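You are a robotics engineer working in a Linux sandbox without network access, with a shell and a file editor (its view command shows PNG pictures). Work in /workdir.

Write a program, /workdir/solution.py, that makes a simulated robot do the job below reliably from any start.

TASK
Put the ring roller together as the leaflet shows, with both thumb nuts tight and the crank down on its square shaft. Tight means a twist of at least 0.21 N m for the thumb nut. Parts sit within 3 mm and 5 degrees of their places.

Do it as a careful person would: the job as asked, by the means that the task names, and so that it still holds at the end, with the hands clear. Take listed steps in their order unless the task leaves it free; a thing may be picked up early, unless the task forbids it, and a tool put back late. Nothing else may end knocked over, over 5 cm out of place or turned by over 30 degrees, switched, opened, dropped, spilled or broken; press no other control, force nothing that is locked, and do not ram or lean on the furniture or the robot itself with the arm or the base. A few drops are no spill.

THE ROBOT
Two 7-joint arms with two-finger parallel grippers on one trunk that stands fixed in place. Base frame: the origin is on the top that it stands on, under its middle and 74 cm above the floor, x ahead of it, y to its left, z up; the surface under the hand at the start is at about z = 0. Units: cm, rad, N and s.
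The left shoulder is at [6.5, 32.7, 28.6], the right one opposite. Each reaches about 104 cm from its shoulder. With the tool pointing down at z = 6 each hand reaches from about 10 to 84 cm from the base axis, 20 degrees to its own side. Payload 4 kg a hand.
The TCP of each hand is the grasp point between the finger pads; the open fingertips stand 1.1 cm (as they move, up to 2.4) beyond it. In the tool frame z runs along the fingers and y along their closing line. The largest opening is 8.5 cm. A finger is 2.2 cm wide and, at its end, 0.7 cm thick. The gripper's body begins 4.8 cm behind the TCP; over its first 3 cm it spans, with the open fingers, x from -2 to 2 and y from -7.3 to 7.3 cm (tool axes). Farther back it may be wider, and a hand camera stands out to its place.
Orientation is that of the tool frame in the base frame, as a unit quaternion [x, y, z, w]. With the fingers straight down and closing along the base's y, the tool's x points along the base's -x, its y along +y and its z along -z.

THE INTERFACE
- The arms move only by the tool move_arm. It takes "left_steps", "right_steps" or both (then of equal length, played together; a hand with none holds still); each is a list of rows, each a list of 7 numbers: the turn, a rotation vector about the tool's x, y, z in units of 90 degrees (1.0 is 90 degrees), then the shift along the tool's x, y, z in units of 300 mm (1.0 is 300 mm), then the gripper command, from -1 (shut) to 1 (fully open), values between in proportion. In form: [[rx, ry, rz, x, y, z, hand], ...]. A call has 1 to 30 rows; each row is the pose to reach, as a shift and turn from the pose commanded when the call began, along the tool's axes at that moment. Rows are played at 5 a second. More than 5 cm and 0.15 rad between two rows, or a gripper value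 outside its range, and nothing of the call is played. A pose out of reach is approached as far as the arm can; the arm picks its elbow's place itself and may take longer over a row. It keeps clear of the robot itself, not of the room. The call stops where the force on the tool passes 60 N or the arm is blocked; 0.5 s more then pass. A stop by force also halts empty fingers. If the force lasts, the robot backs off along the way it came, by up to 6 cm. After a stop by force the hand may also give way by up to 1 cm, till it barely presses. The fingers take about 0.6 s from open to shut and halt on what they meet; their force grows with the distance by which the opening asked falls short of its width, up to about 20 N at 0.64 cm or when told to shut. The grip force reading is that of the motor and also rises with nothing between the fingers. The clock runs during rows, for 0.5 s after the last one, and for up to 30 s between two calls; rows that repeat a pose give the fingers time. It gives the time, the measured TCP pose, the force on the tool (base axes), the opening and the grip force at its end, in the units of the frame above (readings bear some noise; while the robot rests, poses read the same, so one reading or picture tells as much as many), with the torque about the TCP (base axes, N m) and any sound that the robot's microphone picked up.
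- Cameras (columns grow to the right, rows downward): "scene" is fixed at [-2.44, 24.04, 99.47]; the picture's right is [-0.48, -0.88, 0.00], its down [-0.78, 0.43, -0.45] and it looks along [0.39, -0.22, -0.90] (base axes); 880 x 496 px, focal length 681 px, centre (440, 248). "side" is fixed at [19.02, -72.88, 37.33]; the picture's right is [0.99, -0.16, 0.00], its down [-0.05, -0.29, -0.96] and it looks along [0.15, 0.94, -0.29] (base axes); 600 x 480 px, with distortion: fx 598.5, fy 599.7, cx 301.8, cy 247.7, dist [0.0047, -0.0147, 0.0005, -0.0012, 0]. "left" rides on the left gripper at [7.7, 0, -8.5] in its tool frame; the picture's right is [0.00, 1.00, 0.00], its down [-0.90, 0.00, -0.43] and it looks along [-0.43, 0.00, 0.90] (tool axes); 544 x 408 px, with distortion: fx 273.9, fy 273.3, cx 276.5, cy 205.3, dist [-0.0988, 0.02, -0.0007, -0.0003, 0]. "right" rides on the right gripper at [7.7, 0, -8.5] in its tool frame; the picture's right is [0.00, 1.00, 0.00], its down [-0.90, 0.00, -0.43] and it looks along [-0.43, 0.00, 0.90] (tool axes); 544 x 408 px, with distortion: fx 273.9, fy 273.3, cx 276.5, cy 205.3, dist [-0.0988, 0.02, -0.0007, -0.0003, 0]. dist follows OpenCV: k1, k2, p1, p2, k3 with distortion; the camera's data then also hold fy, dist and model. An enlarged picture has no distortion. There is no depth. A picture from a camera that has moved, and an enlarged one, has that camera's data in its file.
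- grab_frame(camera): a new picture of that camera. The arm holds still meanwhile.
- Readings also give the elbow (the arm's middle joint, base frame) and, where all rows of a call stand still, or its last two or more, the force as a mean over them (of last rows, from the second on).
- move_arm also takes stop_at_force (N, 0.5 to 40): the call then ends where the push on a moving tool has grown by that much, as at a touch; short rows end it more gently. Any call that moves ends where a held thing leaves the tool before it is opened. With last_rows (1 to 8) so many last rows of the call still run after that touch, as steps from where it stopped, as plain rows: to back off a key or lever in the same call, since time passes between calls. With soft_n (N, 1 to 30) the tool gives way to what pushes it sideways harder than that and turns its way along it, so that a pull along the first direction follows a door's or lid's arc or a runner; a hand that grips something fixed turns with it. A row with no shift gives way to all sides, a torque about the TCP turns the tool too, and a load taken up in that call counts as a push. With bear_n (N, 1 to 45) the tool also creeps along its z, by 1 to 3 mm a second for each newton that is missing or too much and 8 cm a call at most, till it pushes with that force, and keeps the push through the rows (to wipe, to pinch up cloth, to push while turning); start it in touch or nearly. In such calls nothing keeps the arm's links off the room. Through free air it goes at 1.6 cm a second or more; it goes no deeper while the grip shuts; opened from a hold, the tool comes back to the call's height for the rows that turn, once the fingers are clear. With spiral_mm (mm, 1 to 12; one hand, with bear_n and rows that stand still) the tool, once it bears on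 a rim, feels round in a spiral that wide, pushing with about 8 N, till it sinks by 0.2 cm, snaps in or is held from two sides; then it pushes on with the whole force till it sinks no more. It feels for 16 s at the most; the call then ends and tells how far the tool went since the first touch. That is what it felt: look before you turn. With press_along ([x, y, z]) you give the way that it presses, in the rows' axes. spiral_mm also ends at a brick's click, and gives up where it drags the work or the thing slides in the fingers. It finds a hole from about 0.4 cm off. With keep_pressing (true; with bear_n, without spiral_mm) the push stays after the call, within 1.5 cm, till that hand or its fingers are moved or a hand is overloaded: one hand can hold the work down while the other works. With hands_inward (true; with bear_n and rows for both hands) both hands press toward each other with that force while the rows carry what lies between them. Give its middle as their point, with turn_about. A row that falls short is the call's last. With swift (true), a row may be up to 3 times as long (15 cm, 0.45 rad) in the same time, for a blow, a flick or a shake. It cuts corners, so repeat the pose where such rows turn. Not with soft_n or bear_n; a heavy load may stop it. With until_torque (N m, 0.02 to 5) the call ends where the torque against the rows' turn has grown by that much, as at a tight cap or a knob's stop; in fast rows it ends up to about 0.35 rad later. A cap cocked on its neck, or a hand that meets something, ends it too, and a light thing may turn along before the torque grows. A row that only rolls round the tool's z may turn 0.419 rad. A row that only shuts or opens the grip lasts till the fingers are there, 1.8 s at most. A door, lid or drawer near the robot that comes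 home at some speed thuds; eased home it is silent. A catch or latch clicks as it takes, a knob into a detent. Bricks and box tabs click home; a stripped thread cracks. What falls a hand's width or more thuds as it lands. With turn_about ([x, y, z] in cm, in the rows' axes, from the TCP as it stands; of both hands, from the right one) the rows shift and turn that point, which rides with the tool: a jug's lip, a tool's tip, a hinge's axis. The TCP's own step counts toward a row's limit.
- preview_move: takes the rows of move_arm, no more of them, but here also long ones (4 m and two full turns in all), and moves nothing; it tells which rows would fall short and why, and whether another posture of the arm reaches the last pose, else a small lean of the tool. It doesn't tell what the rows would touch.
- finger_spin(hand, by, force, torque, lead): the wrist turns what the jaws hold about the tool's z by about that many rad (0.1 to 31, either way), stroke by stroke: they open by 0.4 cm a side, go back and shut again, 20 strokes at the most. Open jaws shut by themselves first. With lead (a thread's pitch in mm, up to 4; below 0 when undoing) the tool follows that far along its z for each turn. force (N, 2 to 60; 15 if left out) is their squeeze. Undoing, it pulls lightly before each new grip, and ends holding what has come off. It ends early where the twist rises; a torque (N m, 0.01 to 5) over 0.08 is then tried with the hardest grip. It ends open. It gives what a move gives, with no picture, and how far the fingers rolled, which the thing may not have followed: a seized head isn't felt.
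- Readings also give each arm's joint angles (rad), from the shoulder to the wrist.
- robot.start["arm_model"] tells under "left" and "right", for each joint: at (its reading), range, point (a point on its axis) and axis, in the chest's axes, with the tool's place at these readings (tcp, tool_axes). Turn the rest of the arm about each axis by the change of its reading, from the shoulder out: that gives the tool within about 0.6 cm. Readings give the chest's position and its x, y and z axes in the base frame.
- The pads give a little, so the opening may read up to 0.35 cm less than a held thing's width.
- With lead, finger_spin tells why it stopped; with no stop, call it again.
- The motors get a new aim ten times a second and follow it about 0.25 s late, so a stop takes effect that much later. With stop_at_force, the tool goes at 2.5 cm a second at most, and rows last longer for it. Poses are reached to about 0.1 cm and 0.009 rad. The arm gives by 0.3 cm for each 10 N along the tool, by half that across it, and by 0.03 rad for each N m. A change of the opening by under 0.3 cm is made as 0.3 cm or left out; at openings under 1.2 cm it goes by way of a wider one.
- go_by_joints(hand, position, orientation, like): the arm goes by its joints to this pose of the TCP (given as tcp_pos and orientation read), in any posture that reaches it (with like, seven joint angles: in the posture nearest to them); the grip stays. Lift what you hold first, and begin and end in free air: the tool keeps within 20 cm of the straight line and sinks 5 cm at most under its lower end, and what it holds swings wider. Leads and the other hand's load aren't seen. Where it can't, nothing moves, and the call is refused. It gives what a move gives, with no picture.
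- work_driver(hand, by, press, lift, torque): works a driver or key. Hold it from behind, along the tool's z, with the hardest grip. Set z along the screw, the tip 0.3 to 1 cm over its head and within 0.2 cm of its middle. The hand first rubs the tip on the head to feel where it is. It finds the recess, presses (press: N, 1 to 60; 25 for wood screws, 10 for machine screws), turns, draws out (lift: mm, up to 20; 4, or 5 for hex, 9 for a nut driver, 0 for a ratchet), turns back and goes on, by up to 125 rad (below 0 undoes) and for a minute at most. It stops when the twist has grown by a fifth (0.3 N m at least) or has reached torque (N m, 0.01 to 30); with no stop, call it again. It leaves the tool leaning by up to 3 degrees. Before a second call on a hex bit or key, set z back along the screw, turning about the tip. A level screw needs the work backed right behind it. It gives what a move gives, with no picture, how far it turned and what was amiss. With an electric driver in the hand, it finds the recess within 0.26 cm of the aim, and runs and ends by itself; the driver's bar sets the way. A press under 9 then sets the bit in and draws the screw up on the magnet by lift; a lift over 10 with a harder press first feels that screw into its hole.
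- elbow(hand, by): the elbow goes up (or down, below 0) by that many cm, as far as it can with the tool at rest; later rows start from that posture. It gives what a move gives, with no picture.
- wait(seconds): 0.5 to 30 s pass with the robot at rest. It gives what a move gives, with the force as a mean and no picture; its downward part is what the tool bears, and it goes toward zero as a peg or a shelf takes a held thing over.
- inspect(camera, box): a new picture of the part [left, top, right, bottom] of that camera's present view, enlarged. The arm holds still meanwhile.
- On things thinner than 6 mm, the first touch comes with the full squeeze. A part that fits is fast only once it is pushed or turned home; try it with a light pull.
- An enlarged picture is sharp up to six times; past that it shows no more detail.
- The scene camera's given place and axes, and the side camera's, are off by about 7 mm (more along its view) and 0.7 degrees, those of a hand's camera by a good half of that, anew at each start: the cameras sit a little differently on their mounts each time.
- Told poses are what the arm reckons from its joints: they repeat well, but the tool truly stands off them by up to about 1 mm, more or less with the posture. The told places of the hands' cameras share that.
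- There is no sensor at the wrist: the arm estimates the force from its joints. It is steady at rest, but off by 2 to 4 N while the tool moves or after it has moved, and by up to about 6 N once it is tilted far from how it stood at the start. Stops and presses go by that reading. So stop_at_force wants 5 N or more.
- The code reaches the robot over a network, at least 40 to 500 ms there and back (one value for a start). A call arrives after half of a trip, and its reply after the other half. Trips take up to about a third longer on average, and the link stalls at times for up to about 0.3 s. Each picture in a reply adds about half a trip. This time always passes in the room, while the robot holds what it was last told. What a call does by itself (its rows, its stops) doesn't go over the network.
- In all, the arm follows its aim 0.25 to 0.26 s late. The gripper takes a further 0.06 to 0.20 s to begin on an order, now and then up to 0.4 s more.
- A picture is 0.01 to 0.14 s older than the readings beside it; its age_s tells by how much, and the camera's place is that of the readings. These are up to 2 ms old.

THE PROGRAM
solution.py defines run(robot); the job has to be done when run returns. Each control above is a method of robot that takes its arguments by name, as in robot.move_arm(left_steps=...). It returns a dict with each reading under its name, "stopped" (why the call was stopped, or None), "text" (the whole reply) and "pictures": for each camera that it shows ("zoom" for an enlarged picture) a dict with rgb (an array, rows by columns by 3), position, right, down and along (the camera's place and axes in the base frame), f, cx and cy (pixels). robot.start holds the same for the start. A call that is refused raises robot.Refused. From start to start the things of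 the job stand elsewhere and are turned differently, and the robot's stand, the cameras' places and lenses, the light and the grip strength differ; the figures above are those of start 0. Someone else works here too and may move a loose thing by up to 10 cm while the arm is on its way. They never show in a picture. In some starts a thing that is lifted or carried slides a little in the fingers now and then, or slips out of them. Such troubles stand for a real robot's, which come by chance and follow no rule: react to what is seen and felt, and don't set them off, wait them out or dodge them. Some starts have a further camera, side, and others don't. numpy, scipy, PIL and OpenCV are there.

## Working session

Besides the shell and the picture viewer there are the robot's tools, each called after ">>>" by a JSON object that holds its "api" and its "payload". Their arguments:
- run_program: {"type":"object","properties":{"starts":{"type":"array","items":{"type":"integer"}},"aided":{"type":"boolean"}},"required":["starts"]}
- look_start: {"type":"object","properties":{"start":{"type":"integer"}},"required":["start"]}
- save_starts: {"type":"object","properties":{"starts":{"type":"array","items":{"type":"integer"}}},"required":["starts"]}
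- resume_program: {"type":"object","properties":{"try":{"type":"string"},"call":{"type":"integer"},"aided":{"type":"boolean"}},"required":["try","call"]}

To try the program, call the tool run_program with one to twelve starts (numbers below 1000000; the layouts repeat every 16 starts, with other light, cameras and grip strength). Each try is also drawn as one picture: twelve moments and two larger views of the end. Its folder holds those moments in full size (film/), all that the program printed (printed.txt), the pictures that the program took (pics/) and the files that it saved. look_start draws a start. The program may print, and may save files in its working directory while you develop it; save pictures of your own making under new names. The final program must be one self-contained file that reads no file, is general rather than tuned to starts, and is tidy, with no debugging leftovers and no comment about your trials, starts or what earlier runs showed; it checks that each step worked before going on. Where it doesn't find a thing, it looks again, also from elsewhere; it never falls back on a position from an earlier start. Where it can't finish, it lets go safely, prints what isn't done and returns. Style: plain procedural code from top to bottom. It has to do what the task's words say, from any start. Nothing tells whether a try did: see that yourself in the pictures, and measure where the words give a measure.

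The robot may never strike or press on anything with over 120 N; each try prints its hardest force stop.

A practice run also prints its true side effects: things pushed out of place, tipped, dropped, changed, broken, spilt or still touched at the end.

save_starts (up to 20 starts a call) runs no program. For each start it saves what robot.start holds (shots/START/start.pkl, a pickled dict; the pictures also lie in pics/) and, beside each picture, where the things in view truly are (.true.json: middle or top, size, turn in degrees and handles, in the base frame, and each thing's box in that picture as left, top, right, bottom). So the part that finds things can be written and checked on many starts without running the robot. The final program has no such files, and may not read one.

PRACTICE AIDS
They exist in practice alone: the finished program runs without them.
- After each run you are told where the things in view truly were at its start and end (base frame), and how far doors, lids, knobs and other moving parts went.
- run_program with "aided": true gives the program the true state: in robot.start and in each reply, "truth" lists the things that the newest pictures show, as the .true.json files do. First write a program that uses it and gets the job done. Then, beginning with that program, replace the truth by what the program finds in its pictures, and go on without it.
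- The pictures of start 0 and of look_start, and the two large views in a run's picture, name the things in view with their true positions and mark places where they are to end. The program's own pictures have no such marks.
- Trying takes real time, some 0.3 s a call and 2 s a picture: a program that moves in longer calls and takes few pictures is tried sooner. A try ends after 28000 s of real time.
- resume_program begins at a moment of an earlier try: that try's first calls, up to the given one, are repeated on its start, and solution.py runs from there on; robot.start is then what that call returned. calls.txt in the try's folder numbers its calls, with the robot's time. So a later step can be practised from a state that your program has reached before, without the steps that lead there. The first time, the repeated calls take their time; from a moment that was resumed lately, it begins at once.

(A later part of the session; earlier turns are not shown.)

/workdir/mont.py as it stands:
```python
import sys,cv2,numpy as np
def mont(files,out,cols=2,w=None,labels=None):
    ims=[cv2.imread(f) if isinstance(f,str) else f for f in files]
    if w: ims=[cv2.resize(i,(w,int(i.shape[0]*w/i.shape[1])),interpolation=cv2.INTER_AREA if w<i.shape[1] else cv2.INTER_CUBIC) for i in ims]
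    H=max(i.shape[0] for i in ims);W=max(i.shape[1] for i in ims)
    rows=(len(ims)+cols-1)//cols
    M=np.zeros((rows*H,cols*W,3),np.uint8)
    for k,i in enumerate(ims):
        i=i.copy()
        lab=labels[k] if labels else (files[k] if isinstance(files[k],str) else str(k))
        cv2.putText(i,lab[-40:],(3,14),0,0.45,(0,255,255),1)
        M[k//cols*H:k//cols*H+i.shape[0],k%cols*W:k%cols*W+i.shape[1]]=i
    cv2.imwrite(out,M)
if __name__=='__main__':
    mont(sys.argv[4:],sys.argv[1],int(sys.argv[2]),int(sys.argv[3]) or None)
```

View /workdir/runs/011_start2/film.png

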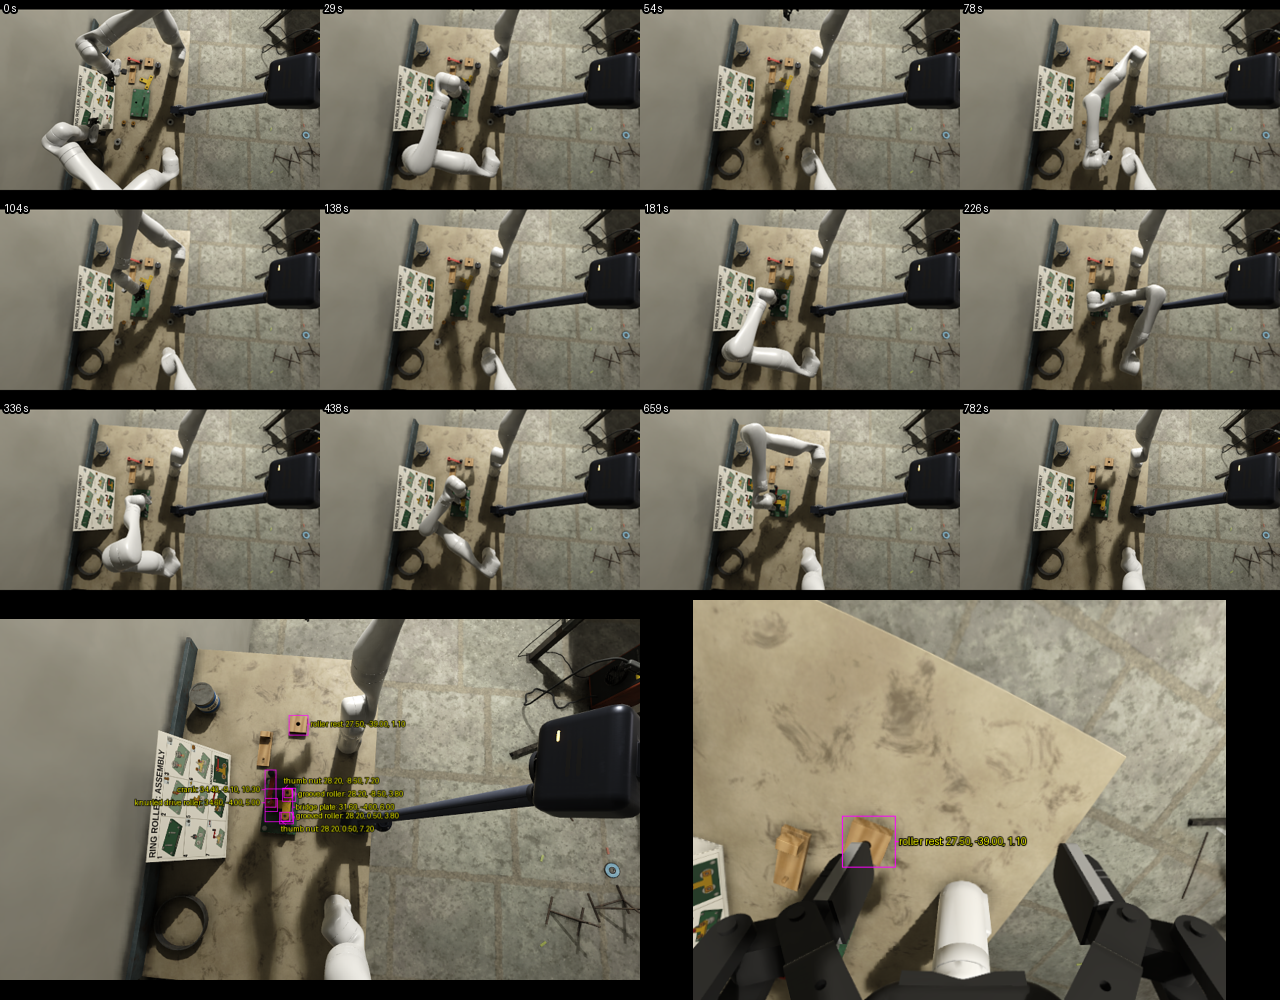

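```bash
cd /workdir && cat > dev/lg <<'EOF'
#!/bin/bash
# lg RUN from-pattern [to-pattern] [width]: log without settle lines
sed -n "/$2/,/${3:-NEVERMATCH}/p" /workdir/runs/$1/log.txt | grep -v -e '<settle>' -e 'inspect {' -e '<search> cpu [0-9.]* \[\]' | sed -e 's/move_arm/mv/; s/stopped in row \([0-9]*\) ([a-z]* hand): /STOP\1 /; s/the force on the tool changed by as much as was asked.*/touch/; s/cpu [0-9.]* //; s/stop_at_force/saf/; s/, .press_along.: [^}]*//' | cut -c1-${4:-200}
EOF
chmod +x dev/lg; dev/lg 011_start2 'STEP 8'; dev/lg 011_start2 'STEP 6' 'STEP 7' 330 | grep -v 'mv [a-z]* 1\?[01]  p'
```

```text
[ 613.2] === STEP 8 crank after call 233
[ 613.2]   <survey> ['crank[ 39.55 -39.48   2.97] t14 h171 q0.74 s1.00']
[ 615.0] #234 mv left 3  p [35.52, -3.24, 21.26] w 8.53 F [1.7, -2.7, 0.4] Mz 0.17 q [ 0.5  0.5 -0.6  1.6  0.3  1.2  1.2]  
[ 615.0]   <read_square> 89.92303926032785
[ 615.0]   <best_plan> crank right c2.2 open3.8 w1.8 g[4.69 0.   3.97] tilt 2/15 goal[34.72 -4.02  6.55] t0 h-90
[ 615.0]   <best_plan> crank right c2.2 open3.8 w1.8 g[4.69 0.   3.97] tilt 2/15 goal[34.72 -4.02  6.55] t0 h-90
[ 620.5] #236 mv left 22  p [25.53, 57.96, 30.94] w 8.53 F [0.4, -1.2, -1.7] Mz 0.09 q [-0.6  0.   0.3  1.8 -0.   1.3  0.3]  
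[ 621.9] #237 mv left 4  p [19.98, 63.99, 32.58] w 8.53 F [1.1, -0.2, -0.3] Mz 0.21 q [-0.7  0.1  0.5  1.7 -0.   1.3  0.1]  
[ 625.0] #238 mv right 9  p [40.09, -39.55, 10.12] w 3.81 F [-1.7, 1.7, -1.6] Mz 0.09 q [-0.8  0.6 -0.9  2.1  0.7  0.8 -0.7]  
[ 625.0]   <best_plan> crank right c1.4 open3.8 w1.8 g[3.69 0.   3.97] tilt 1/15 goal[34.72 -4.02  6.55] t0 h-90
[ 631.7] #240 mv right 2 {'saf': 12} p [40.63, -39.5, 3.24] w 3.81 F [-1.1, 0.2, 0.9] Mz 0.1 q [-0.7  0.7 -0.7  2.1  0.9  0.6 -0.8]  
[ 632.9] #241 mv right 1  p [40.62, -39.57, 3.26] w 1.81 F [-1.1, 1.4, 1.2] Mz 0.08 q [-0.7  0.7 -0.7  2.1  0.9  0.6 -0.8]  
[ 632.9]   <close_on> True
[ 632.9]   <pick> True
[ 636.5] #242 mv right 15  p [34.76, -7.68, 15.4] w 1.81 F [-1.0, -0.8, -2.3] Mz 0.22 q [ 0.2  0.8 -1.2  1.7  0.8  1.4 -0. ]  
[ 636.5]   <measure_held> True change in tool frame [-0.12 -0.19  0.12 -0.09  0.07 -0.07] [0.72 0.71 0.71]
[ 636.5]   <plate_shift> [-0.01 -0.02 -0.25  0.02 -0.11 -0.19]
[ 638.3] #245 mv right 1 {'saf': 10} p [34.62, -7.8, 13.55] w 1.81 F [-0.7, 0.6, -0.8] Mz 0.27 q [ 0.2  0.8 -1.1  1.8  0.8  1.4 -0. ]  
[ 640.3] #246 mv right 1 {'saf': 10} p [34.66, -7.66, 10.5] w 1.81 F [-1.0, 0.6, 6.7] Mz 0.3 q [ 0.2  0.9 -1.1  1.8  0.9  1.3 -0.1]  
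[ 641.1] #247 mv right 1  p [34.66, -7.66, 10.5] w 1.81 F [-1.0, 0.6, 6.7] Mz 0.3 q [ 0.2  0.9 -1.1  1.8  0.9  1.3 -0.1]  
[ 641.1]   <measure_held> True change in tool frame [ 0.    0.51  0.04  0.01 -0.04 -0.02] [0.67 0.67 0.67 0.31 0.53 0.24 0.29 0.22 0.3  0.28 0.23]
[ 641.1]   <offset> (array([0.16, 0.3 , 0.64]), array([-0.16, -0.  ]), 'h -0.1')
[ 658.5] #249 mv right 1 {'bear_n': 15, 'spiral_mm': 3} p [34.37, -7.69, 10.26] w 1.81 F [-0.5, -0.9, 5.5] Mz 0.04 q [ 0.3  0.9 -1.   1.8  0.9  1.3 -0.1]  the right tool went since the first touch: [-
[ 659.3] #250 mv right 1  p [34.37, -7.69, 10.26] w 1.81 F [-0.6, -1.0, 5.5] Mz 0.05 q [ 0.3  0.9 -1.   1.8  0.9  1.3 -0.1]  
[ 659.3]   <measure_held> True change in tool frame [ 0.5   4.54 -0.28 -0.12  0.03 -0.05] [0.31 0.37 0.69]
[ 659.3]   <offset> (array([0.21, 0.33, 3.47]), array([-0.2 , -0.06]), 'h -2.9')
[ 660.8] #252 mv right 3  p [34.33, -7.62, 14.06] w 1.81 F [-0.2, 0.5, -4.2] Mz -0.11 q [ 0.2  0.8 -1.1  1.8  0.8  1.4 -0.1]  
[ 661.9] #253 mv right 2  p [34.65, -7.56, 15.23] w 1.81 F [-0.1, 0.3, -0.7] Mz 0.2 q [ 0.3  0.8 -1.1  1.7  0.8  1.5 -0. ]  
[ 661.9]   <measure_held> True change in tool frame [ 0.02 -0.25  0.2   0.03 -0.01  0.01] [0.7 0.7 0.7]
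[ 661.9]   <plate_shift> [ 0.   -0.   -0.13 -0.02  0.02 -0.05]
[ 663.6] #256 mv right 1 {'saf': 10} p [34.66, -7.58, 13.54] w 1.81 F [-0.2, 0.5, -1.3] Mz 0.01 q [ 0.3  0.8 -1.1  1.7  0.8  1.4 -0.1]  
[ 665.5] #257 mv right 1 {'saf': 10} p [34.66, -7.53, 10.4] w 1.81 F [-1.0, -0.9, 2.1] Mz 0.2 q [ 0.3  0.9 -1.   1.8  0.9  1.4 -0.1]  
[ 666.4] #258 mv right 1  p [34.66, -7.53, 10.4] w 1.81 F [-0.8, -0.9, 2.4] Mz 0.19 q [ 0.3  0.9 -1.   1.8  0.9  1.4 -0.1]  
[ 666.4]   <measure_held> True change in tool frame [-0.15  0.39 -0.01 -0.03  0.02 -0.02] [0.68 0.68 0.68 0.3  0.27 0.35 0.29 0.32 0.33 0.3  0.24]
[ 666.4]   <offset> (array([0.05, 0.16, 0.48]), array([-0.05,  0.03]), 'h -0.1')
[ 666.4]   <lower_onto_seat> True
[ 668.6] #260 mv right 1  p [34.65, -7.53, 10.4] w 2.81 F [-0.5, -0.4, 0.7] Mz 0.01 q [ 0.3  0.9 -1.   1.7  0.9  1.4 -0.1]  
[ 669.9] #261 mv right 3  p [34.66, -5.26, 16.88] w 2.83 F [-0.9, -0.3, -1.3] Mz -0.01 q [ 0.3  0.8 -1.1  1.6  0.8  1.5  0. ]  
[ 669.9]   <plate_shift> [ 0.02 -0.01 -0.05  0.    0.   -0.01]
[ 669.9]   <offset> (array([0.07, 0.33, 2.18]), array([-0.07,  0.02]), 'h -2.3')
[ 669.9]   <confirm> (False, 'crank[34.52 -9.02 10.51] t3 h-92 q0.63 s1.00')
[ 669.9]   <survey> ['crank[34.52 -9.02 10.51] t3 h-92 q0.63 s1.00']
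[ 678.4] #264 mv right 4  p [34.43, -5.03, 21.26] w 8.53 F [-0.6, 0.9, -2.5] Mz -0.31 q [-0.   0.6 -1.2  1.8  0.6  1.2 -0.1]  
[ 678.4]   <read_square> 136.2149525489216
[ 678.4]   <best_plan> crank right c0.7 open3.8 w1.8 g[4.   0.   4.01] tilt 3/0 goal[34.72 -4.02  6.55] t0 h-134
[ 678.4]   <best_plan> crank right c0.7 open3.8 w1.8 g[4.   0.   4.01] tilt 3/0 goal[34.72 -4.02  6.55] t0 h-134
[ 680.3] #266 mv right 2  p [34.49, -8.43, 17.64] w 3.75 F [0.0, 2.2, 0.8] Mz 0.28 q [-0.2  0.7 -1.3  1.9  0.7  1.1  0.1]  
[ 680.3]   <best_plan> crank right c0.8 open3.8 w1.8 g[4.   0.   4.01] tilt 4/0 goal[34.72 -4.02  6.55] t0 h-134
[ 688.6] #268 mv right 2 {'saf': 12} p [34.45, -8.3, 10.46] w 3.75 F [-0.3, 1.7, 0.3] Mz 0.22 q [-0.1  0.8 -1.2  2.1  0.9  0.9 -0.1]  
[ 690.1] #269 mv right 1  p [34.45, -8.3, 10.46] w 1.81 F [0.2, 1.5, 0.4] Mz 0.25 q [-0.1  0.8 -1.2  2.1  0.9  0.9 -0.1]  
[ 690.1]   <close_on> True
[ 690.1]   <pick> True
[ 692.2] #270 mv right 7  p [31.99, -6.88, 15.47] w 1.81 F [0.2, 0.2, -1.6] Mz 0.24 q [ 0.1  0.6 -1.1  2.   0.6  1.  -0.6]  
[ 692.2]   <measure_held> True change in tool frame [-0.1  -0.42 -0.26  0.09  0.    0.05] [0.77 0.78 0.78]
[ 692.2]   <plate_shift> [ 0.   -0.01 -0.07 -0.01  0.05  0.02]
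[ 693.9] #273 mv right 1 {'saf': 10} p [31.9, -6.98, 13.97] w 1.81 F [-1.0, 0.8, -2.0] Mz 0.22 q [ 0.1  0.6 -1.   2.   0.7  0.9 -0.6]  
[ 695.2] #274 mv right 1 {'saf': 10} p [31.88, -6.94, 13.13] w 1.76 F [-1.0, -0.2, -1.5] Mz 0.14 q [ 0.1  0.6 -1.   2.   0.7  0.9 -0.7] STOP1 touch
[ 696.0] #275 mv right 1  p [31.88, -6.94, 13.13] w 1.76 F [-1.0, -0.5, -1.6] Mz 0.14 q [ 0.1  0.6 -1.   2.   0.7  0.9 -0.7]  
[ 696.0]   <measure_held> True change in tool frame [ 0.03  0.51  0.06 -0.04 -0.01 -0.01] [0.77 0.77 0.77]
[ 696.0]   <offset> (array([0.01, 2.55, 0.55]), array([ 0.01, -0.01]), 'h -0.0')
[ 706.3] #277 mv right 1 {'bear_n': 15, 'spiral_mm': 3} p [31.12, -7.46, 11.26] w 1.76 F [-0.3, -0.4, -2.7] Mz 0.07 q [ 0.1  0.5 -0.9  2.2  0.8  0.6 -0.8] STOP1 it sank and bears again, or is held fro
[ 707.1] #278 mv right 1  p [31.13, -7.43, 11.27] w 1.76 F [-0.1, -0.3, -3.1] Mz 0.06 q [ 0.1  0.5 -0.9  2.2  0.8  0.6 -0.8]  
[ 707.1]   <measure_held> True change in tool frame [ 0.36 14.05  0.01 -0.38  0.02 -0.14] [0.32 0.75 0.57]
[ 707.1]   <offset> (array([ 0.1 ,  2.56, 22.13]), array([ 0.09, -0.04]), 'h -2.0')
[ 708.2] #280 mv right 1  p [31.1, -7.41, 13.06] w 1.76 F [-1.0, 0.6, -5.1] Mz -0.22 q [ 0.1  0.5 -1.   2.2  0.7  0.7 -0.8]  
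[ 709.6] #281 mv right 4  p [32.13, -6.72, 15.31] w 1.76 F [-1.4, 0.1, -1.5] Mz 0.11 q [ 0.2  0.7 -1.   1.7  0.5  1.3 -0.5]  
[ 709.6]   <measure_held> True change in tool frame [-0.07  0.3  -0.2   0.01  0.04  0.03] [0.76 0.77 0.77]
[ 709.6]   <plate_shift> [-0.02 -0.01 -0.13 -0.05  0.05  0.  ]
[ 711.5] #284 mv right 1 {'saf': 10} p [32.06, -6.67, 13.69] w 1.76 F [-0.8, 0.6, -1.4] Mz 0.19 q [ 0.2  0.8 -1.   1.7  0.6  1.2 -0.6]  
[ 712.9] #285 mv right 1 {'saf': 10} p [32.07, -6.6, 12.88] w 1.81 F [-1.3, -0.1, -1.7] Mz -0.03 q [ 0.2  0.8 -1.   1.8  0.6  1.2 -0.6] STOP1 touch
[ 713.7] #286 mv right 1  p [32.09, -6.59, 12.92] w 1.81 F [-1.1, 0.2, -1.7] Mz -0.03 q [ 0.2  0.8 -1.   1.8  0.6  1.2 -0.6]  
[ 713.7]   <measure_held> True change in tool frame [-0.1   3.66  0.24 -0.11 -0.03 -0.05] [0.56 0.77 0.77]
[ 713.7]   <offset> (array([0.19, 2.84, 3.75]), array([-0.19,  0.01]), 'h -0.6')
[ 720.6] #288 mv right 1 {'bear_n': 15, 'spiral_mm': 3} p [31.44, -7.21, 10.99] w 1.81 F [-0.1, 0.5, -1.8] Mz 0.15 q [ 0.2  0.7 -0.9  1.9  0.6  1.  -0.6] STOP1 it sank and bears again, or is held from
[ 721.4] #289 mv right 1  p [31.47, -7.2, 11.0] w 1.81 F [-0.1, 0.4, -2.1] Mz 0.15 q [ 0.2  0.7 -0.9  1.9  0.6  1.  -0.6]  
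[ 721.4]   <measure_held> True change in tool frame [ 0.09 17.11  0.05 -0.55  0.01 -0.28] [0.35 0.37 0.46 0.26 0.22 0.49 0.52 0.22 0.18 0.34 0.23]
[ 721.4]   <offset> (array([ 0.12,  3.06, 26.66]), array([ 0.12, -0.01]), 'h -0.7')
[ 722.9] #291 mv right 1  p [31.49, -7.21, 12.31] w 1.81 F [-1.3, 0.8, -4.5] Mz -0.16 q [ 0.2  0.7 -1.   1.9  0.6  1.1 -0.6]  
[ 724.5] #292 mv right 5  p [32.4, -6.34, 14.65] w 1.81 F [-2.5, 0.1, 0.4] Mz 0.3 q [ 0.4  1.  -0.9  1.4  0.5  1.7 -0.5]  
[ 724.5]   <measure_held> True change in tool frame [ 0.1  -3.91  0.15  0.1   0.03  0.09] [0.49 0.86 0.5 ]
[ 724.5]   <plate_shift> [-0.01  0.02 -0.06 -0.05  0.05  0.01]
[ 726.1] #295 mv right 1 {'saf': 10} p [32.31, -6.45, 13.29] w 1.81 F [-1.4, 1.0, 0.5] Mz 0.41 q [ 0.3  0.9 -0.9  1.5  0.5  1.6 -0.5]  
[ 727.5] #296 mv right 1 {'saf': 10} p [32.29, -6.39, 12.49] w 1.81 F [-1.4, 0.8, -1.1] Mz 0.17 q [ 0.3  1.  -0.9  1.5  0.5  1.6 -0.5] STOP1 touch
[ 728.3] #297 mv right 1  p [32.31, -6.39, 12.51] w 1.81 F [-1.2, 0.0, -0.2] Mz 0.11 q [ 0.3  1.  -0.9  1.5  0.5  1.6 -0.5]  
[ 728.3]   <measure_held> False change in tool frame [-0. -0. -0.  0.  0.  0.] [0.42 0.48 0.39 0.29 0.21 0.52 0.49 0.27 0.24 0.29 0.37]
[ 728.3]   <offset> (array([0.02, 2.61, 0.17]), array([-0.  ,  0.02]), 'h 0.0')
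[ 733.0] #299 mv right 1 {'bear_n': 15, 'spiral_mm': 3} p [31.98, -6.68, 11.05] w 1.81 F [-0.2, 0.3, 0.6] Mz 0.08 q [ 0.3  0.9 -0.9  1.6  0.5  1.4 -0.5] STOP1 it sank and bears again, or is held from 
[ 733.8] #300 mv right 1  p [31.99, -6.68, 11.05] w 1.81 F [-0.1, 0.6, -0.3] Mz 0.08 q [ 0.3  0.9 -0.9  1.6  0.5  1.4 -0.5]  
[ 733.8]   <measure_held> True change in tool frame [-0.21 17.65 -0.24 -0.53 -0.03 -0.33] [0.3  0.3  0.32 0.31 0.25 0.92 0.92]
[ 733.8]   <offset> (array([ 0.28,  3.22, 22.51]), array([-0.27, -0.09]), 'h 0.9')
[ 735.1] #302 mv right 1  p [32.01, -6.69, 12.23] w 1.81 F [-1.5, 0.7, -1.9] Mz 0.02 q [ 0.3  0.9 -0.9  1.6  0.5  1.5 -0.5]  
[ 735.1]   <lower_onto_seat> False
[ 735.1]   <best_plan> crank right c28.4 open8.5 w1.8 g[ 3.28 -0.03  2.74] tilt 27/27 goal[15.37 -8.14  1.99] t23 h-103
[ 737.3] #303 mv right 6  p [14.4, -12.11, 6.23] w 1.81 F [-0.2, 0.5, -0.9] Mz 0.12 q [ 0.6  0.9 -0.9  2.1  0.7  1.1 -0.7]  
[ 737.3]   <measure_held> True change in tool frame [ 0.11 -0.04  0.16 -0.01  0.02  0.01] [0.91 0.92 0.91]
[ 739.7] #305 mv right 1 {'saf': 8} p [14.42, -12.02, 3.47] w 1.81 F [-0.6, -0.7, 0.3] Mz 0.21 q [ 0.7  0.9 -0.9  2.1  0.7  1.  -0.7] STOP1 touch
[ 740.6] #306 mv right 1  p [14.43, -12.03, 3.49] w 2.81 F [-0.2, 0.7, 1.3] Mz 0.19 q [ 0.7  0.9 -0.9  2.1  0.7  1.  -0.7]  
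[ 741.8] #307 mv right 3  p [14.98, -8.99, 9.73] w 2.81 F [-0.6, -1.0, -0.8] Mz -0.07 q [ 0.6  0.8 -1.   2.   0.6  1.2 -0.6]  
[ 741.8]   <set_down> None
[ 741.8]   <survey> ['crank[ 14.07 -13.71   3.03] t13 h-103 q0.74 s0.91']
[ 748.5] #309 mv right 7  p [33.69, -4.36, 21.24] w 8.53 F [-1.0, 1.5, -0.9] Mz 0.11 q [ 0.1  0.5 -1.   1.8  0.5  1.1 -0.7]  
[ 748.5]   <read_square> 177.7032091811089
[ 748.5]   <best_plan> crank left c2.3 open3.8 w1.8 g[ 5.   -0.    4.01] tilt 13/0 goal[34.72 -4.02  6.55] t0 h-92
[ 748.5]   <best_plan> crank left c2.3 open3.8 w1.8 g[ 5.   -0.    4.01] tilt 13/0 goal[34.72 -4.02  6.55] t0 h-92
[ 752.6] #311 mv right 16  p [19.96, -64.01, 32.71] w 8.53 F [-0.7, 1.5, -1.7] Mz -0.14 q [-1.3  0.1 -0.2  1.7  0.   1.4 -0. ]  
[ 757.6] #312 mv left 22  p [14.69, 5.68, 15.59] w 3.75 F [0.6, -0.1, -0.1] Mz 0.4 q [ 0.7  0.4 -0.6  2.1  0.2  1.  -0.5]  
[ 759.4] #313 mv left 6  p [13.82, -15.44, 9.87] w 3.75 F [0.4, 0.0, -1.3] Mz 0.17 q [ 1.1  0.9 -0.7  1.4  0.6  1.3 -0.1]  
[ 759.4]   <best_plan> crank left c1.1 open3.8 w1.8 g[ 5.   -0.    4.01] tilt 14/0 goal[34.72 -4.02  6.55] t0 h-92
[ 763.7] #315 mv left 2 {'saf': 12} p [14.09, -13.86, 3.07] w 3.75 F [-0.1, -0.6, -0.7] Mz 0.18 q [ 1.1  1.  -0.6  1.5  0.6  1.1 -0.1]  
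[ 764.9] #316 mv left 1  p [14.09, -13.87, 3.06] w 1.81 F [-0.5, -0.1, -0.6] Mz 0.27 q [ 1.1  1.  -0.6  1.5  0.6  1.1 -0.1]  
[ 764.9]   <close_on> True
[ 764.9]   <pick> True
[ 767.1] #317 mv left 7  p [34.58, -9.13, 15.44] w 1.81 F [0.7, -2.0, -2.5] Mz 0.44 q [ 0.6  0.7 -0.7  1.5  0.5  1.1  0.2]  
[ 767.1]   <measure_held> True change in tool frame [ 0.2   0.07  0.06  0.16 -0.19 -0.1 ] [0.6  0.32 0.64 0.33 0.37 0.26 0.32 0.32 0.35 0.3  0.32]
[ 767.1]   <plate_shift> [ 0.03 -0.01 -0.01  0.02 -0.    0.02]
[ 769.2] #320 mv left 1 {'saf': 10} p [34.31, -8.83, 13.78] w 1.81 F [1.2, -0.6, -3.6] Mz 0.05 q [ 0.6  0.8 -0.7  1.5  0.5  1.1  0.2]  
[ 771.2] #321 mv left 1 {'saf': 10} p [34.41, -8.88, 10.65] w 1.81 F [2.6, -0.4, 3.1] Mz 0.11 q [ 0.6  0.8 -0.7  1.6  0.6  1.   0.2]  
[ 772.0] #322 mv left 1  p [34.41, -8.88, 10.65] w 1.81 F [2.6, -0.3, 3.2] Mz 0.13 q [ 0.6  0.8 -0.7  1.6  0.6  1.   0.2]  
[ 772.0]   <measure_held> True change in tool frame [-0.35 -0.42 -0.09  0.    0.04  0.02] [0.65 0.49 0.66 0.39 0.3  0.34 0.28 0.29 0.25 0.26 0.39]
[ 772.0]   <offset> (array([0.03, 0.18, 0.57]), array([-0.  , -0.03]), 'h 0.3')
[ 772.0]   <lower_onto_seat> True
[ 774.6] #324 mv left 1  p [34.4, -8.88, 10.64] w 2.83 F [2.1, -0.2, 0.5] Mz 0.28 q [ 0.6  0.8 -0.7  1.6  0.6  1.   0.2]  
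[ 775.8] #325 mv left 3  p [34.46, -8.86, 17.4] w 2.83 F [1.3, 0.5, -0.3] Mz 0.03 q [ 0.6  0.7 -0.7  1.5  0.5  1.1  0.2]  
[ 775.8]   <plate_shift> [ 0.03 -0.02  0.02 -0.01 -0.02  0.03]
[ 775.8]   <offset> (array([0.1 , 0.04, 0.46]), array([ 0.1 , -0.03]), 'h 0.2')
[ 775.8]   <confirm> (True, 'crank[34.55 -8.92 10.45] t0 h-92 q0.60 s1.00')
[ 775.8]   <turn_crank> True
[ 781.6] #328 mv left 22  p [19.92, 63.98, 32.71] w 2.83 F [2.3, -1.4, -0.1] Mz 0.25 q [-0.9  0.1  0.3  1.7 -0.   1.4  0. ]  
[ 204.1] === STEP 6 nut after call 120
[ 204.1]   <survey> ['nut[42.75 12.45  0.75] t0 h-1 q0.78 s1.00', 'nut[35.21 12.54  0.75] t0 h-1 q0.75 s1.00']
[ 204.1]   <best_plan> nut left c1.0 open5.0 w3.0 g[0.   0.   2.55] tilt 0/0 goal[28.31  0.47  6.5 ] t0 h-45
[ 204.1]   <best_plan> nut left c1.0 open5.0 w3.0 g[0.   0.   2.55] tilt 0/0 goal[28.31  0.47  6.5 ] t0 h-45
[ 206.9] #121 mv left 7  p [42.69, 12.52, 9.54] w 5.08 F [0.8, 0.3, 0.2] Mz 0.04 q [-0.   0.7 -0.8  1.9  0.7  0.9 -1.9]  
[ 206.9]   <best_plan> nut left c0.9 open5.0 w3.0 g[0.   0.   2.55] tilt 0/0 goal[28.31  0.47  6.5 ] t0 h-15
[ 212.7] #123 mv left 2 {'saf': 12} p [42.8, 12.33, 2.56] w 5.08 F [-0.8, 1.3, -1.3] Mz 0.27 q [ 0.1  0.8 -0.7  1.9  0.8  0.7 -2. ]  
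[ 214.2]   <close_on> True
[ 214.2]   <pick> True
[ 216.0] #125 mv left 6  p [28.38, 0.39, 12.06] w 3.0 F [1.4, -0.4, -2.0] Mz 0.06 q [ 0.4  0.6 -0.9  1.9  0.6  0.9 -2.1]  
[ 216.0]   <measure_held> True change in tool frame [-0.03 -0.32 -0.01  0.04  0.11 -0.07] [0.87 0.87 0.87]
[ 216.0]   <plate_shift> [ 0.03 -0.03  0.03  0.02 -0.04  0.04]
[ 217.8] #128 mv left 1 {'saf': 10} p [28.29, 0.56, 10.33] w 3.0 F [1.1, -1.0, -2.8] Mz 0.39 q [ 0.4  0.7 -0.9  2.   0.7  0.8 -2.1]  
[ 218.6] #129 mv left 1 {'saf': 10} p [28.25, 0.51, 9.9] w 3.0 F [-0.6, -0.4, -1.1] Mz 0.32 q [ 0.4  0.7 -0.8  2.   0.7  0.8 -2.2]  
[ 219.4]   <measure_held> True change in tool frame [-0.06  0.03 -0.    0.01  0.    0.01] [0.87 0.87 0.87]
[ 219.4]   <offset> (array([0.02, 0.87, 0.2 ]), array([0.01, 0.02]), 'h 0.1')
[ 219.4]   <lower_onto_seat> True
[ 234.0] #138 mv left 8  p [28.25, 0.31, 9.9] w 3.89 F [1.2, -1.3, -0.2] Mz 0.1 q [ 1.7  0.8  1.2  2.  -0.9  1.  -2.4]  
[ 242.7] #142 mv left 6  p [28.32, 0.39, 9.8] w 3.92 F [0.8, -0.1, -1.0] Mz 0.24 q [ 1.3  0.5  0.4  2.  -0.3  0.7 -1.1]  
[ 276.5] #170 mv left 7  p [28.11, 0.39, 9.66] w 3.92 F [-0.2, 1.0, -0.3] Mz 0.23 q [ 0.6  0.6 -0.5  2.   0.4  0.7  1.5]  
[ 335.7] #171 finger_spin left 0 {'hand': 'left', 'by': 12, 'lead': 1.5, 'torque': 0.3} p [28.19, 0.49, 9.37] w 4.56 F [1.2, 0.2, -0.5] Mz 0.02 q [ 0.6  0.6 -0.5  2.   0.5  0.7  0.9]  fingers rolled: 12.008 | strokes: 6
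[ 391.5] #172 finger_spin left 0 {'hand': 'left', 'by': 12, 'lead': 1.5, 'torque': 0.3} p [28.14, 0.45, 9.32] w 4.56 F [3.7, 0.7, -0.3] Mz 0.33 q [ 0.6  0.6 -0.5  2.   0.4  0.7  0.6] the twist at the wrist rose to the torque asked for fingers rolled: 9.844 | strokes: 6 | stopped: 
[ 391.5]   <screw_down> True
[ 393.9] #174 mv left 3  p [28.02, 0.45, 16.33] w 5.56 F [1.6, -0.8, -0.6] Mz 0.13 q [ 0.6  0.4 -0.6  1.9  0.3  0.9  0.7]  
[ 393.9]   <plate_shift> [ 0.07 -0.    0.05  0.01 -0.05  0.05]
[ 393.9]   <offset> (array([0.03, 0.06, 0.17]), array([-0.  , -0.03]), 'h -1.7')
[ 393.9]   <confirm> (True, 'nut[28.31  0.47  7.25] t0 h-17 q0.86 s1.00')
[ 393.9] === STEP 7 nut after call 176
```

```bash
cd /workdir && dev/lg 011_start2 'STEP 6' 'STEP 7' 170 | sed -n 17,62p; for r in 2 8; do echo; dev/lg 011_start$r 'STEP 6' 'STEP 8' 400 | grep -e finger_spin -e STEP -e screw_down| cut -c1-330; done
```

```text
[ 219.4]   <measure_held> True change in tool frame [-0.06  0.03 -0.    0.01  0.    0.01] [0.87 0.87 0.87]
[ 219.4]   <offset> (array([0.02, 0.87, 0.2 ]), array([0.01, 0.02]), 'h 0.1')
[ 219.4]   <lower_onto_seat> True
[ 220.7] #132 mv left 1  p [28.26, 0.49, 9.91] w 3.92 F [-0.1, -1.4, -2.2] Mz 0.06 q [ 0.4  0.7 -0.8  2.   0.7  0.8 -2.2]  
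[ 221.5] #133 mv left 1  p [28.25, 0.39, 9.87] w 3.92 F [0.4, -0.8, -2.3] Mz -0.05 q [ 0.4  0.7 -0.8  2.   0.7  0.8 -2.2]  
[ 224.9] #134 mv left 10  p [28.25, 0.35, 9.91] w 3.92 F [-0.8, -2.1, -1.3] Mz 0.08 q [ 1.8  1.2  1.7  2.  -1.2  1.5 -3.1]  left hand out of reach, approached as far as t
[ 225.9] #135 mv left 1  p [28.24, 0.52, 9.95] w 2.97 F [-1.4, 0.5, -0.9] Mz 0.23 q [ 1.8  1.2  1.7  2.  -1.2  1.5 -3.1]  
[ 229.2] #136 mv left 10  p [28.16, 0.51, 9.86] w 2.97 F [-3.0, 2.4, -1.4] Mz 0.33 q [ 0.3  0.8 -1.   2.   0.8  0.9 -1. ]  
[ 231.2] #137 mv left 1  p [28.16, 0.5, 9.86] w 3.89 F [2.3, -2.0, -2.6] Mz 0.28 q [ 0.3  0.8 -1.   2.   0.8  0.9 -1. ]  
[ 234.0] #138 mv left 8  p [28.25, 0.31, 9.9] w 3.89 F [1.2, -1.3, -0.2] Mz 0.1 q [ 1.7  0.8  1.2  2.  -0.9  1.  -2.4]  
[ 235.2] #139 mv left 1  p [28.29, 0.4, 9.82] w 3.0 F [3.7, -0.2, -0.3] Mz 0.36 q [ 1.7  0.8  1.2  2.  -0.9  1.  -2.4]  
[ 238.7] #140 mv left 10  p [28.18, 0.56, 9.75] w 2.97 F [-4.2, 5.7, -1.1] Mz 0.28 q [ 0.2  0.9 -1.2  2.   1.   1.1 -0.2]  
[ 240.6] #141 mv left 1  p [28.19, 0.54, 9.77] w 3.92 F [0.8, -0.9, -1.5] Mz 0.23 q [ 0.2  0.9 -1.2  2.   1.   1.1 -0.2]  
[ 242.7] #142 mv left 6  p [28.32, 0.39, 9.8] w 3.92 F [0.8, -0.1, -1.0] Mz 0.24 q [ 1.3  0.5  0.4  2.  -0.3  0.7 -1.1]  
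[ 243.7] #143 mv left 1  p [28.25, 0.49, 9.79] w 2.97 F [-0.3, 1.7, 0.1] Mz 0.36 q [ 1.3  0.5  0.4  2.  -0.3  0.7 -1.1]  
[ 247.2] #144 mv left 10  p [28.17, 0.49, 9.71] w 2.97 F [-0.6, 4.1, 2.4] Mz 0.12 q [ 0.2  0.9 -1.2  2.   1.   1.1  1.6]  
[ 248.8] #145 mv left 1  p [28.16, 0.48, 9.7] w 3.89 F [2.5, 0.5, -0.1] Mz 0.27 q [ 0.2  0.9 -1.2  2.   1.   1.1  1.6]  
[ 249.6] #146 mv left 1  p [28.28, 0.37, 9.66] w 3.89 F [0.2, 1.6, -1.1] Mz 0.4 q [ 0.3  0.7 -1.   2.   0.8  0.9  1.4]  
[ 250.6] #147 mv left 1  p [28.26, 0.47, 9.67] w 3.0 F [1.5, 2.9, -0.6] Mz 0.19 q [ 0.3  0.7 -1.   2.   0.8  0.9  1.4]  
[ 253.5] #148 mv left 10  p [28.16, 0.44, 9.61] w 3.0 F [0.8, -0.5, -1.4] Mz 0.22 q [ 0.3  1.7 -2.1  2.   1.5  2.   3.1]  left hand out of reach, approached as far as the
[ 254.5] #149 mv left 1  p [28.16, 0.44, 9.61] w 3.92 F [1.4, -1.1, -1.6] Mz 0.21 q [ 0.3  1.7 -2.1  2.   1.5  2.   3.1]  
[ 255.3] #150 mv left 1  p [28.16, 0.44, 9.61] w 3.92 F [1.4, -1.1, -1.6] Mz 0.22 q [ 0.3  1.7 -2.1  2.   1.5  2.   3.1]  
[ 256.3] #151 mv left 1  p [28.16, 0.44, 9.61] w 3.0 F [1.4, -1.1, -1.5] Mz 0.22 q [ 0.3  1.7 -2.1  2.   1.5  2.   3.1]  
[ 257.1] #152 mv left 10  p [28.15, 0.45, 9.61] w 3.0 F [4.1, -1.4, -1.7] Mz 0.21 q [ 0.3  1.7 -2.1  2.   1.5  2.   3.1]  left hand out of reach, approached as far as the
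[ 258.3] #153 mv left 1  p [28.06, 0.41, 9.62] w 3.92 F [2.3, -1.1, -1.9] Mz 0.22 q [ 0.3  1.7 -2.1  2.   1.5  2.   3.1]  
[ 259.1] #154 mv left 1  p [28.06, 0.41, 9.62] w 3.92 F [2.3, -1.1, -1.9] Mz 0.22 q [ 0.3  1.7 -2.1  2.   1.5  2.   3.1]  
[ 260.2] #155 mv left 1  p [28.1, 0.39, 9.63] w 3.0 F [3.3, -2.5, -1.9] Mz 0.0 q [ 0.3  1.7 -2.1  2.   1.5  2.   3.1]  
[ 261.0] #156 mv left 10  p [28.09, 0.4, 9.63] w 3.0 F [5.3, -4.4, -1.5] Mz 0.06 q [ 0.3  1.7 -2.1  2.   1.5  2.   3.1]  left hand out of reach, approached as far as the 
[ 262.4] #157 mv left 1  p [28.1, 0.39, 9.63] w 3.92 F [1.7, -0.8, -1.6] Mz 0.04 q [ 0.3  1.7 -2.1  2.   1.5  2.   3.1]  
[ 263.2] #158 mv left 1  p [28.1, 0.39, 9.63] w 3.92 F [1.7, -0.8, -1.6] Mz 0.03 q [ 0.3  1.7 -2.1  2.   1.5  2.   3.1]  
[ 264.6] #159 mv left 1  p [28.1, 0.39, 9.63] w 3.0 F [1.6, -0.7, -1.5] Mz 0.04 q [ 0.3  1.7 -2.1  2.   1.5  2.   3.1]  
[ 265.4] #160 mv left 10  p [28.1, 0.39, 9.63] w 3.0 F [1.6, -0.7, -1.5] Mz 0.04 q [ 0.3  1.7 -2.1  2.   1.5  2.   3.1]  left hand out of reach, approached as far as the 
[ 266.4] #161 mv left 1  p [28.1, 0.39, 9.63] w 3.92 F [1.6, -0.8, -1.5] Mz 0.04 q [ 0.3  1.7 -2.1  2.   1.5  2.   3.1]  
[ 267.2] #162 mv left 1  p [28.1, 0.39, 9.63] w 3.92 F [1.7, -0.8, -1.6] Mz 0.04 q [ 0.3  1.7 -2.1  2.   1.5  2.   3.1]  
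[ 268.2] #163 mv left 1  p [28.1, 0.39, 9.63] w 3.0 F [1.5, -0.8, -1.3] Mz 0.04 q [ 0.3  1.7 -2.1  2.   1.5  2.   3.1]  
[ 269.0] #164 mv left 10  p [28.1, 0.39, 9.63] w 3.0 F [1.5, -0.7, -1.4] Mz 0.04 q [ 0.3  1.7 -2.1  2.   1.5  2.   3.1]  left hand out of reach, approached as far as the 
[ 270.0] #165 mv left 1  p [28.1, 0.39, 9.63] w 3.92 F [1.6, -0.8, -1.6] Mz 0.04 q [ 0.3  1.7 -2.1  2.   1.5  2.   3.1]  
[ 270.8] #166 mv left 1  p [28.1, 0.39, 9.63] w 3.92 F [1.6, -0.8, -1.6] Mz 0.04 q [ 0.3  1.7 -2.1  2.   1.5  2.   3.1]  
[ 272.1] #167 mv left 1  p [28.1, 0.39, 9.63] w 3.0 F [1.6, -0.7, -1.4] Mz 0.04 q [ 0.3  1.7 -2.1  2.   1.5  2.   3.1]  
[ 272.8] #168 mv left 10  p [28.1, 0.39, 9.63] w 3.0 F [1.6, -0.7, -1.3] Mz 0.04 q [ 0.3  1.7 -2.1  2.   1.5  2.   3.1]  left hand out of reach, approached as far as the 
[ 273.8] #169 mv left 1  p [28.1, 0.39, 9.63] w 3.92 F [1.7, -0.8, -1.6] Mz 0.03 q [ 0.3  1.7 -2.1  2.   1.5  2.   3.1]  
[ 276.5] #170 mv left 7  p [28.11, 0.39, 9.66] w 3.92 F [-0.2, 1.0, -0.3] Mz 0.23 q [ 0.6  0.6 -0.5  2.   0.4  0.7  1.5]  
[ 335.7] #171 finger_spin left 0 {'hand': 'left', 'by': 12, 'lead': 1.5, 'torque': 0.3} p [28.19, 0.49, 9.37] w 4.56 F [1.2, 0.2, -0.5] Mz 0.02 q [ 0.6  0.6 -0.5  2.   0.
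[ 391.5] #172 finger_spin left 0 {'hand': 'left', 'by': 12, 'lead': 1.5, 'torque': 0.3} p [28.14, 0.45, 9.32] w 4.56 F [3.7, 0.7, -0.3] Mz 0.33 q [ 0.6  0.6 -0.5  2.   0.
[ 391.5]   <screw_down> True
[ 392.5] #173 mv left 1  p [28.14, 0.45, 9.31] w 5.59 F [3.7, 0.7, -0.3] Mz 0.33 q [ 0.6  0.6 -0.5  2.   0.4  0.7  0.6]  

[ 204.1] === STEP 6 nut after call 120
[ 335.7] #171 finger_spin left 0 {'hand': 'left', 'by': 12, 'lead': 1.5, 'torque': 0.3} p [28.19, 0.49, 9.37] w 4.56 F [1.2, 0.2, -0.5] Mz 0.02 q [ 0.6  0.6 -0.5  2.   0.5  0.7  0.9]  fingers rolled: 12.008 | strokes: 6
[ 391.5] #172 finger_spin left 0 {'hand': 'left', 'by': 12, 'lead': 1.5, 'torque': 0.3} p [28.14, 0.45, 9.32] w 4.56 F [3.7, 0.7, -0.3] Mz 0.33 q [ 0.6  0.6 -0.5  2.   0.4  0.7  0.6] the twist at the wrist rose to the torque asked for fingers rolled: 9.844 | strokes: 6 | stopped: 
[ 391.5]   <screw_down> True
[ 393.9] === STEP 7 nut after call 176
[ 510.9] #227 finger_spin left 0 {'hand': 'left', 'by': 12, 'lead': 1.5, 'torque': 0.3} p [28.24, -8.52, 9.58] w 4.48 F [2.6, -0.5, 0.3] Mz 0.24 q [ 0.8  0.7 -0.4  1.7  0.4  0.8  0.8]  fingers rolled: 12.008 | strokes: 6
[ 559.7] #228 finger_spin left 0 {'hand': 'left', 'by': 12, 'lead': 1.5, 'torque': 0.3} p [28.2, -8.51, 9.39] w 4.48 F [1.9, -0.8, -1.6] Mz 0.19 q [ 0.5  0.9 -1.1  1.7  0.9  1.1  2.9]  fingers rolled: 12.008 | strokes: 5
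[ 611.1] #229 finger_spin left 0 {'hand': 'left', 'by': 12, 'lead': 1.5, 'torque': 0.3} p [28.15, -8.55, 9.23] w 4.48 F [3.0, -0.6, -1.3] Mz 0.29 q [ 0.7  0.7 -0.6  1.7  0.5  0.9  1. ] the twist at the wrist rose to the torque asked for fingers rolled: 7.854 | strokes: 5 | stopped: 
[ 611.1]   <screw_down> True
[ 613.2] === STEP 8 crank after call 233

[ 214.4] === STEP 6 nut after call 135
[ 358.4] #197 finger_spin right 0 {'hand': 'right', 'by': 12, 'lead': 1.5, 'torque': 0.3} p [28.26, 10.52, 9.07] w 4.6 F [0.2, -0.1, 1.2] Mz 0.09 q [ 0.7  0.8 -0.6  1.6  0.6  0.9 -1.2] the twist at the wrist rose to the torque asked for fingers rolled: 0.384 | strokes: 2 | stopped: 
[ 358.4]   <screw_down> True
[ 360.7] === STEP 7 nut after call 201
[ 477.4] #252 finger_spin right 0 {'hand': 'right', 'by': 12, 'lead': 1.5, 'torque': 0.3} p [28.12, 1.51, 9.0] w 4.6 F [-1.2, -1.6, -0.1] Mz -0.04 q [ 0.7  0.6 -0.5  1.9  0.4  0.7 -1.4] the twist at the wrist rose to the torque asked for fingers rolled: 0.506 | strokes: 2 | stopped: 
[ 477.4]   <screw_down> True
[ 480.0] === STEP 8 crank after call 256
```

```bash
cd /workdir && cat dev/tools.py dev/t_v.py; ls runs/011_start2 runs/011_start2/film | head -50
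```

```text
import sys,pickle,json,glob,time,types
sys.path[:0]=['/workdir','/workdir/dev']
from lib import *
import lib
from mont import mont
np.set_printoptions(suppress=True,linewidth=200,precision=2)
NAME={'bridge plate':'bridge','bronze bush':'bush','crank':'crank','crank rest':'crank_rest','grooved roller':'roller','knurled drive roller':'drive','leaflet':'leaflet','roller rest':'roller_rest','thumb nut':'nut'}
def truth_of(s):
    seen={}
    for k in range(s%16,64,16):
        for f in glob.glob(f'/workdir/shots/{k}/pics/*.true.json'):
            for t in json.load(open(f))['things']:
                if t['name'] in NAME: seen[(t['name'],tuple(np.round(np.array(t['centre'])/2)))]=t
    return list(seen.values())
def compare(things,truth):
    out=[];used=set()
    for t in truth:
        k=NAME.get(t['name'])
        if not k: continue
        c=[(norm(carried(x['place'],x['shape']['middle'])-t['centre']),i) for i,x in enumerate(things) if x['kind']==k]
        if c and min(c)[0]<4:
            d,i=min(c);used.add(i);x=things[i];tl=tilt(x['place'])
            if k=='roller': tl=min(tl,180-tl)
            out.append(f"{k}:{d:.1f}/q{x['quality']:.2f}"+(f"/TILT{tl:.0f}vs{t['tilt']}" if abs(tl-t['tilt'])>8 else ''))
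        else: out.append(f"{k}:MISS")
    for i,x in enumerate(things):
        if i not in used and x['kind']!='plate': out.append(f"EXTRA {x['kind']}{x['place'][:2,3].round()}q{x['quality']:.2f}")
    return ' '.join(out)
def overlay(view,things,rgb,zoom=1,text=True):
    im=cv2.resize((255*(rgb[:,:,::-1]/255)**.8).astype(np.uint8),None,fx=zoom,fy=zoom,interpolation=cv2.INTER_CUBIC)
    im[cv2.resize(view['covered'],None,fx=zoom,fy=zoom,interpolation=cv2.INTER_NEAREST)>0,2]//=2
    for t in things:
        m=visible_marks(view,t['shape'],t['place'],[o for o in things if o is not t])
        for q in m['pixels']*zoom-.5: cv2.circle(im,(int(q[0]*8),int(q[1]*8)),5,(255,255,0),-1,cv2.LINE_AA,3)
        if text and len(m['pixels']): cv2.putText(im,f"{t['kind']} {t.get('quality',0):.2f}",tuple((m['pixels'].mean(0)*zoom).astype(int).tolist()),0,.45,(0,0,255),1)
    return im
def bare_world(start):
    return dict(robot=types.SimpleNamespace(start=start),reading=start,shoulder=dict(left=np.array([6,33,28.57]),right=np.array([6,-33,28.57])),
       mount_error={c:np.eye(4) for c in start['pictures']},table_colour={})
def records(d):
    f=open(f'/workdir/runs/{d}/rec.pkl','rb');out=[]
    while True:
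        try: n,k,r=pickle.load(f)
        except EOFError: break
        if 'refused' in r: continue
        out.append((n,k,r))
    return out
def unpack(r):
    r=dict(r)
    if 'pictures' in r: r['pictures']={c:dict(p,rgb=cv2.imdecode(p['rgb'],1)) for c,p in r['pictures'].items()}
    return r
def fat(x):
    if isinstance(x,dict):
        x={k:fat(v) for k,v in x.items()}
        if 'kind' in x: x['shape']=SHAPES[x['kind']]
    if isinstance(x,list): return [fat(v) for v in x]
    return x
def world_of(d,name='world.pkl'): return fat(pickle.load(open(f'/workdir/runs/{d}/{name}','rb')))
def view_at(w,recs,n):
    w['reading']=next(r for _,_,r in recs[n::-1] if 'left_tcp_pos' in r)
    p=unpack(recs[n][2])['pictures']['zoom']
    return make_view(w,recs[n][1]['camera'],p),p['rgb']
def brief(t): return '%s%s t%.0f h%.0f q%.2f s%.2f'%(t['kind'],middle_of(t),tilt(t['place']),heading(t['place']),t['quality'],t.get('share',0))
from tools import *
d=sys.argv[1];R=records(d);w=world_of(d);ims=[]
for i in map(int,sys.argv[2:]):
    v,rgb=view_at(w,R,i);ims.append(overlay(v,w['things'],rgb))
    ims.append(cv2.cvtColor((255*v['paints']['steel']).astype(np.uint8),cv2.COLOR_GRAY2BGR))
mont(ims,'/workdir/v/a.png',2,None,[str(i) for i in range(len(ims))])
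runs/011_start2:
calls.txt
film
film.png
log.txt
pics
printed.txt
rec.pkl
solution.py
w_105.pkl
w_120.pkl
w_176.pkl
w_233.pkl
w_28.pkl
w_44.pkl
w_59.pkl
w_74.pkl
w_90.pkl
world.pkl

runs/011_start2/film:
00_0s.png
01_29s.png
02_54s.png
03_78s.png
04_104s.png
05_138s.png
06_181s.png
07_226s.png
08_336s.png
09_438s.png
10_659s.png
11_782s.png
```

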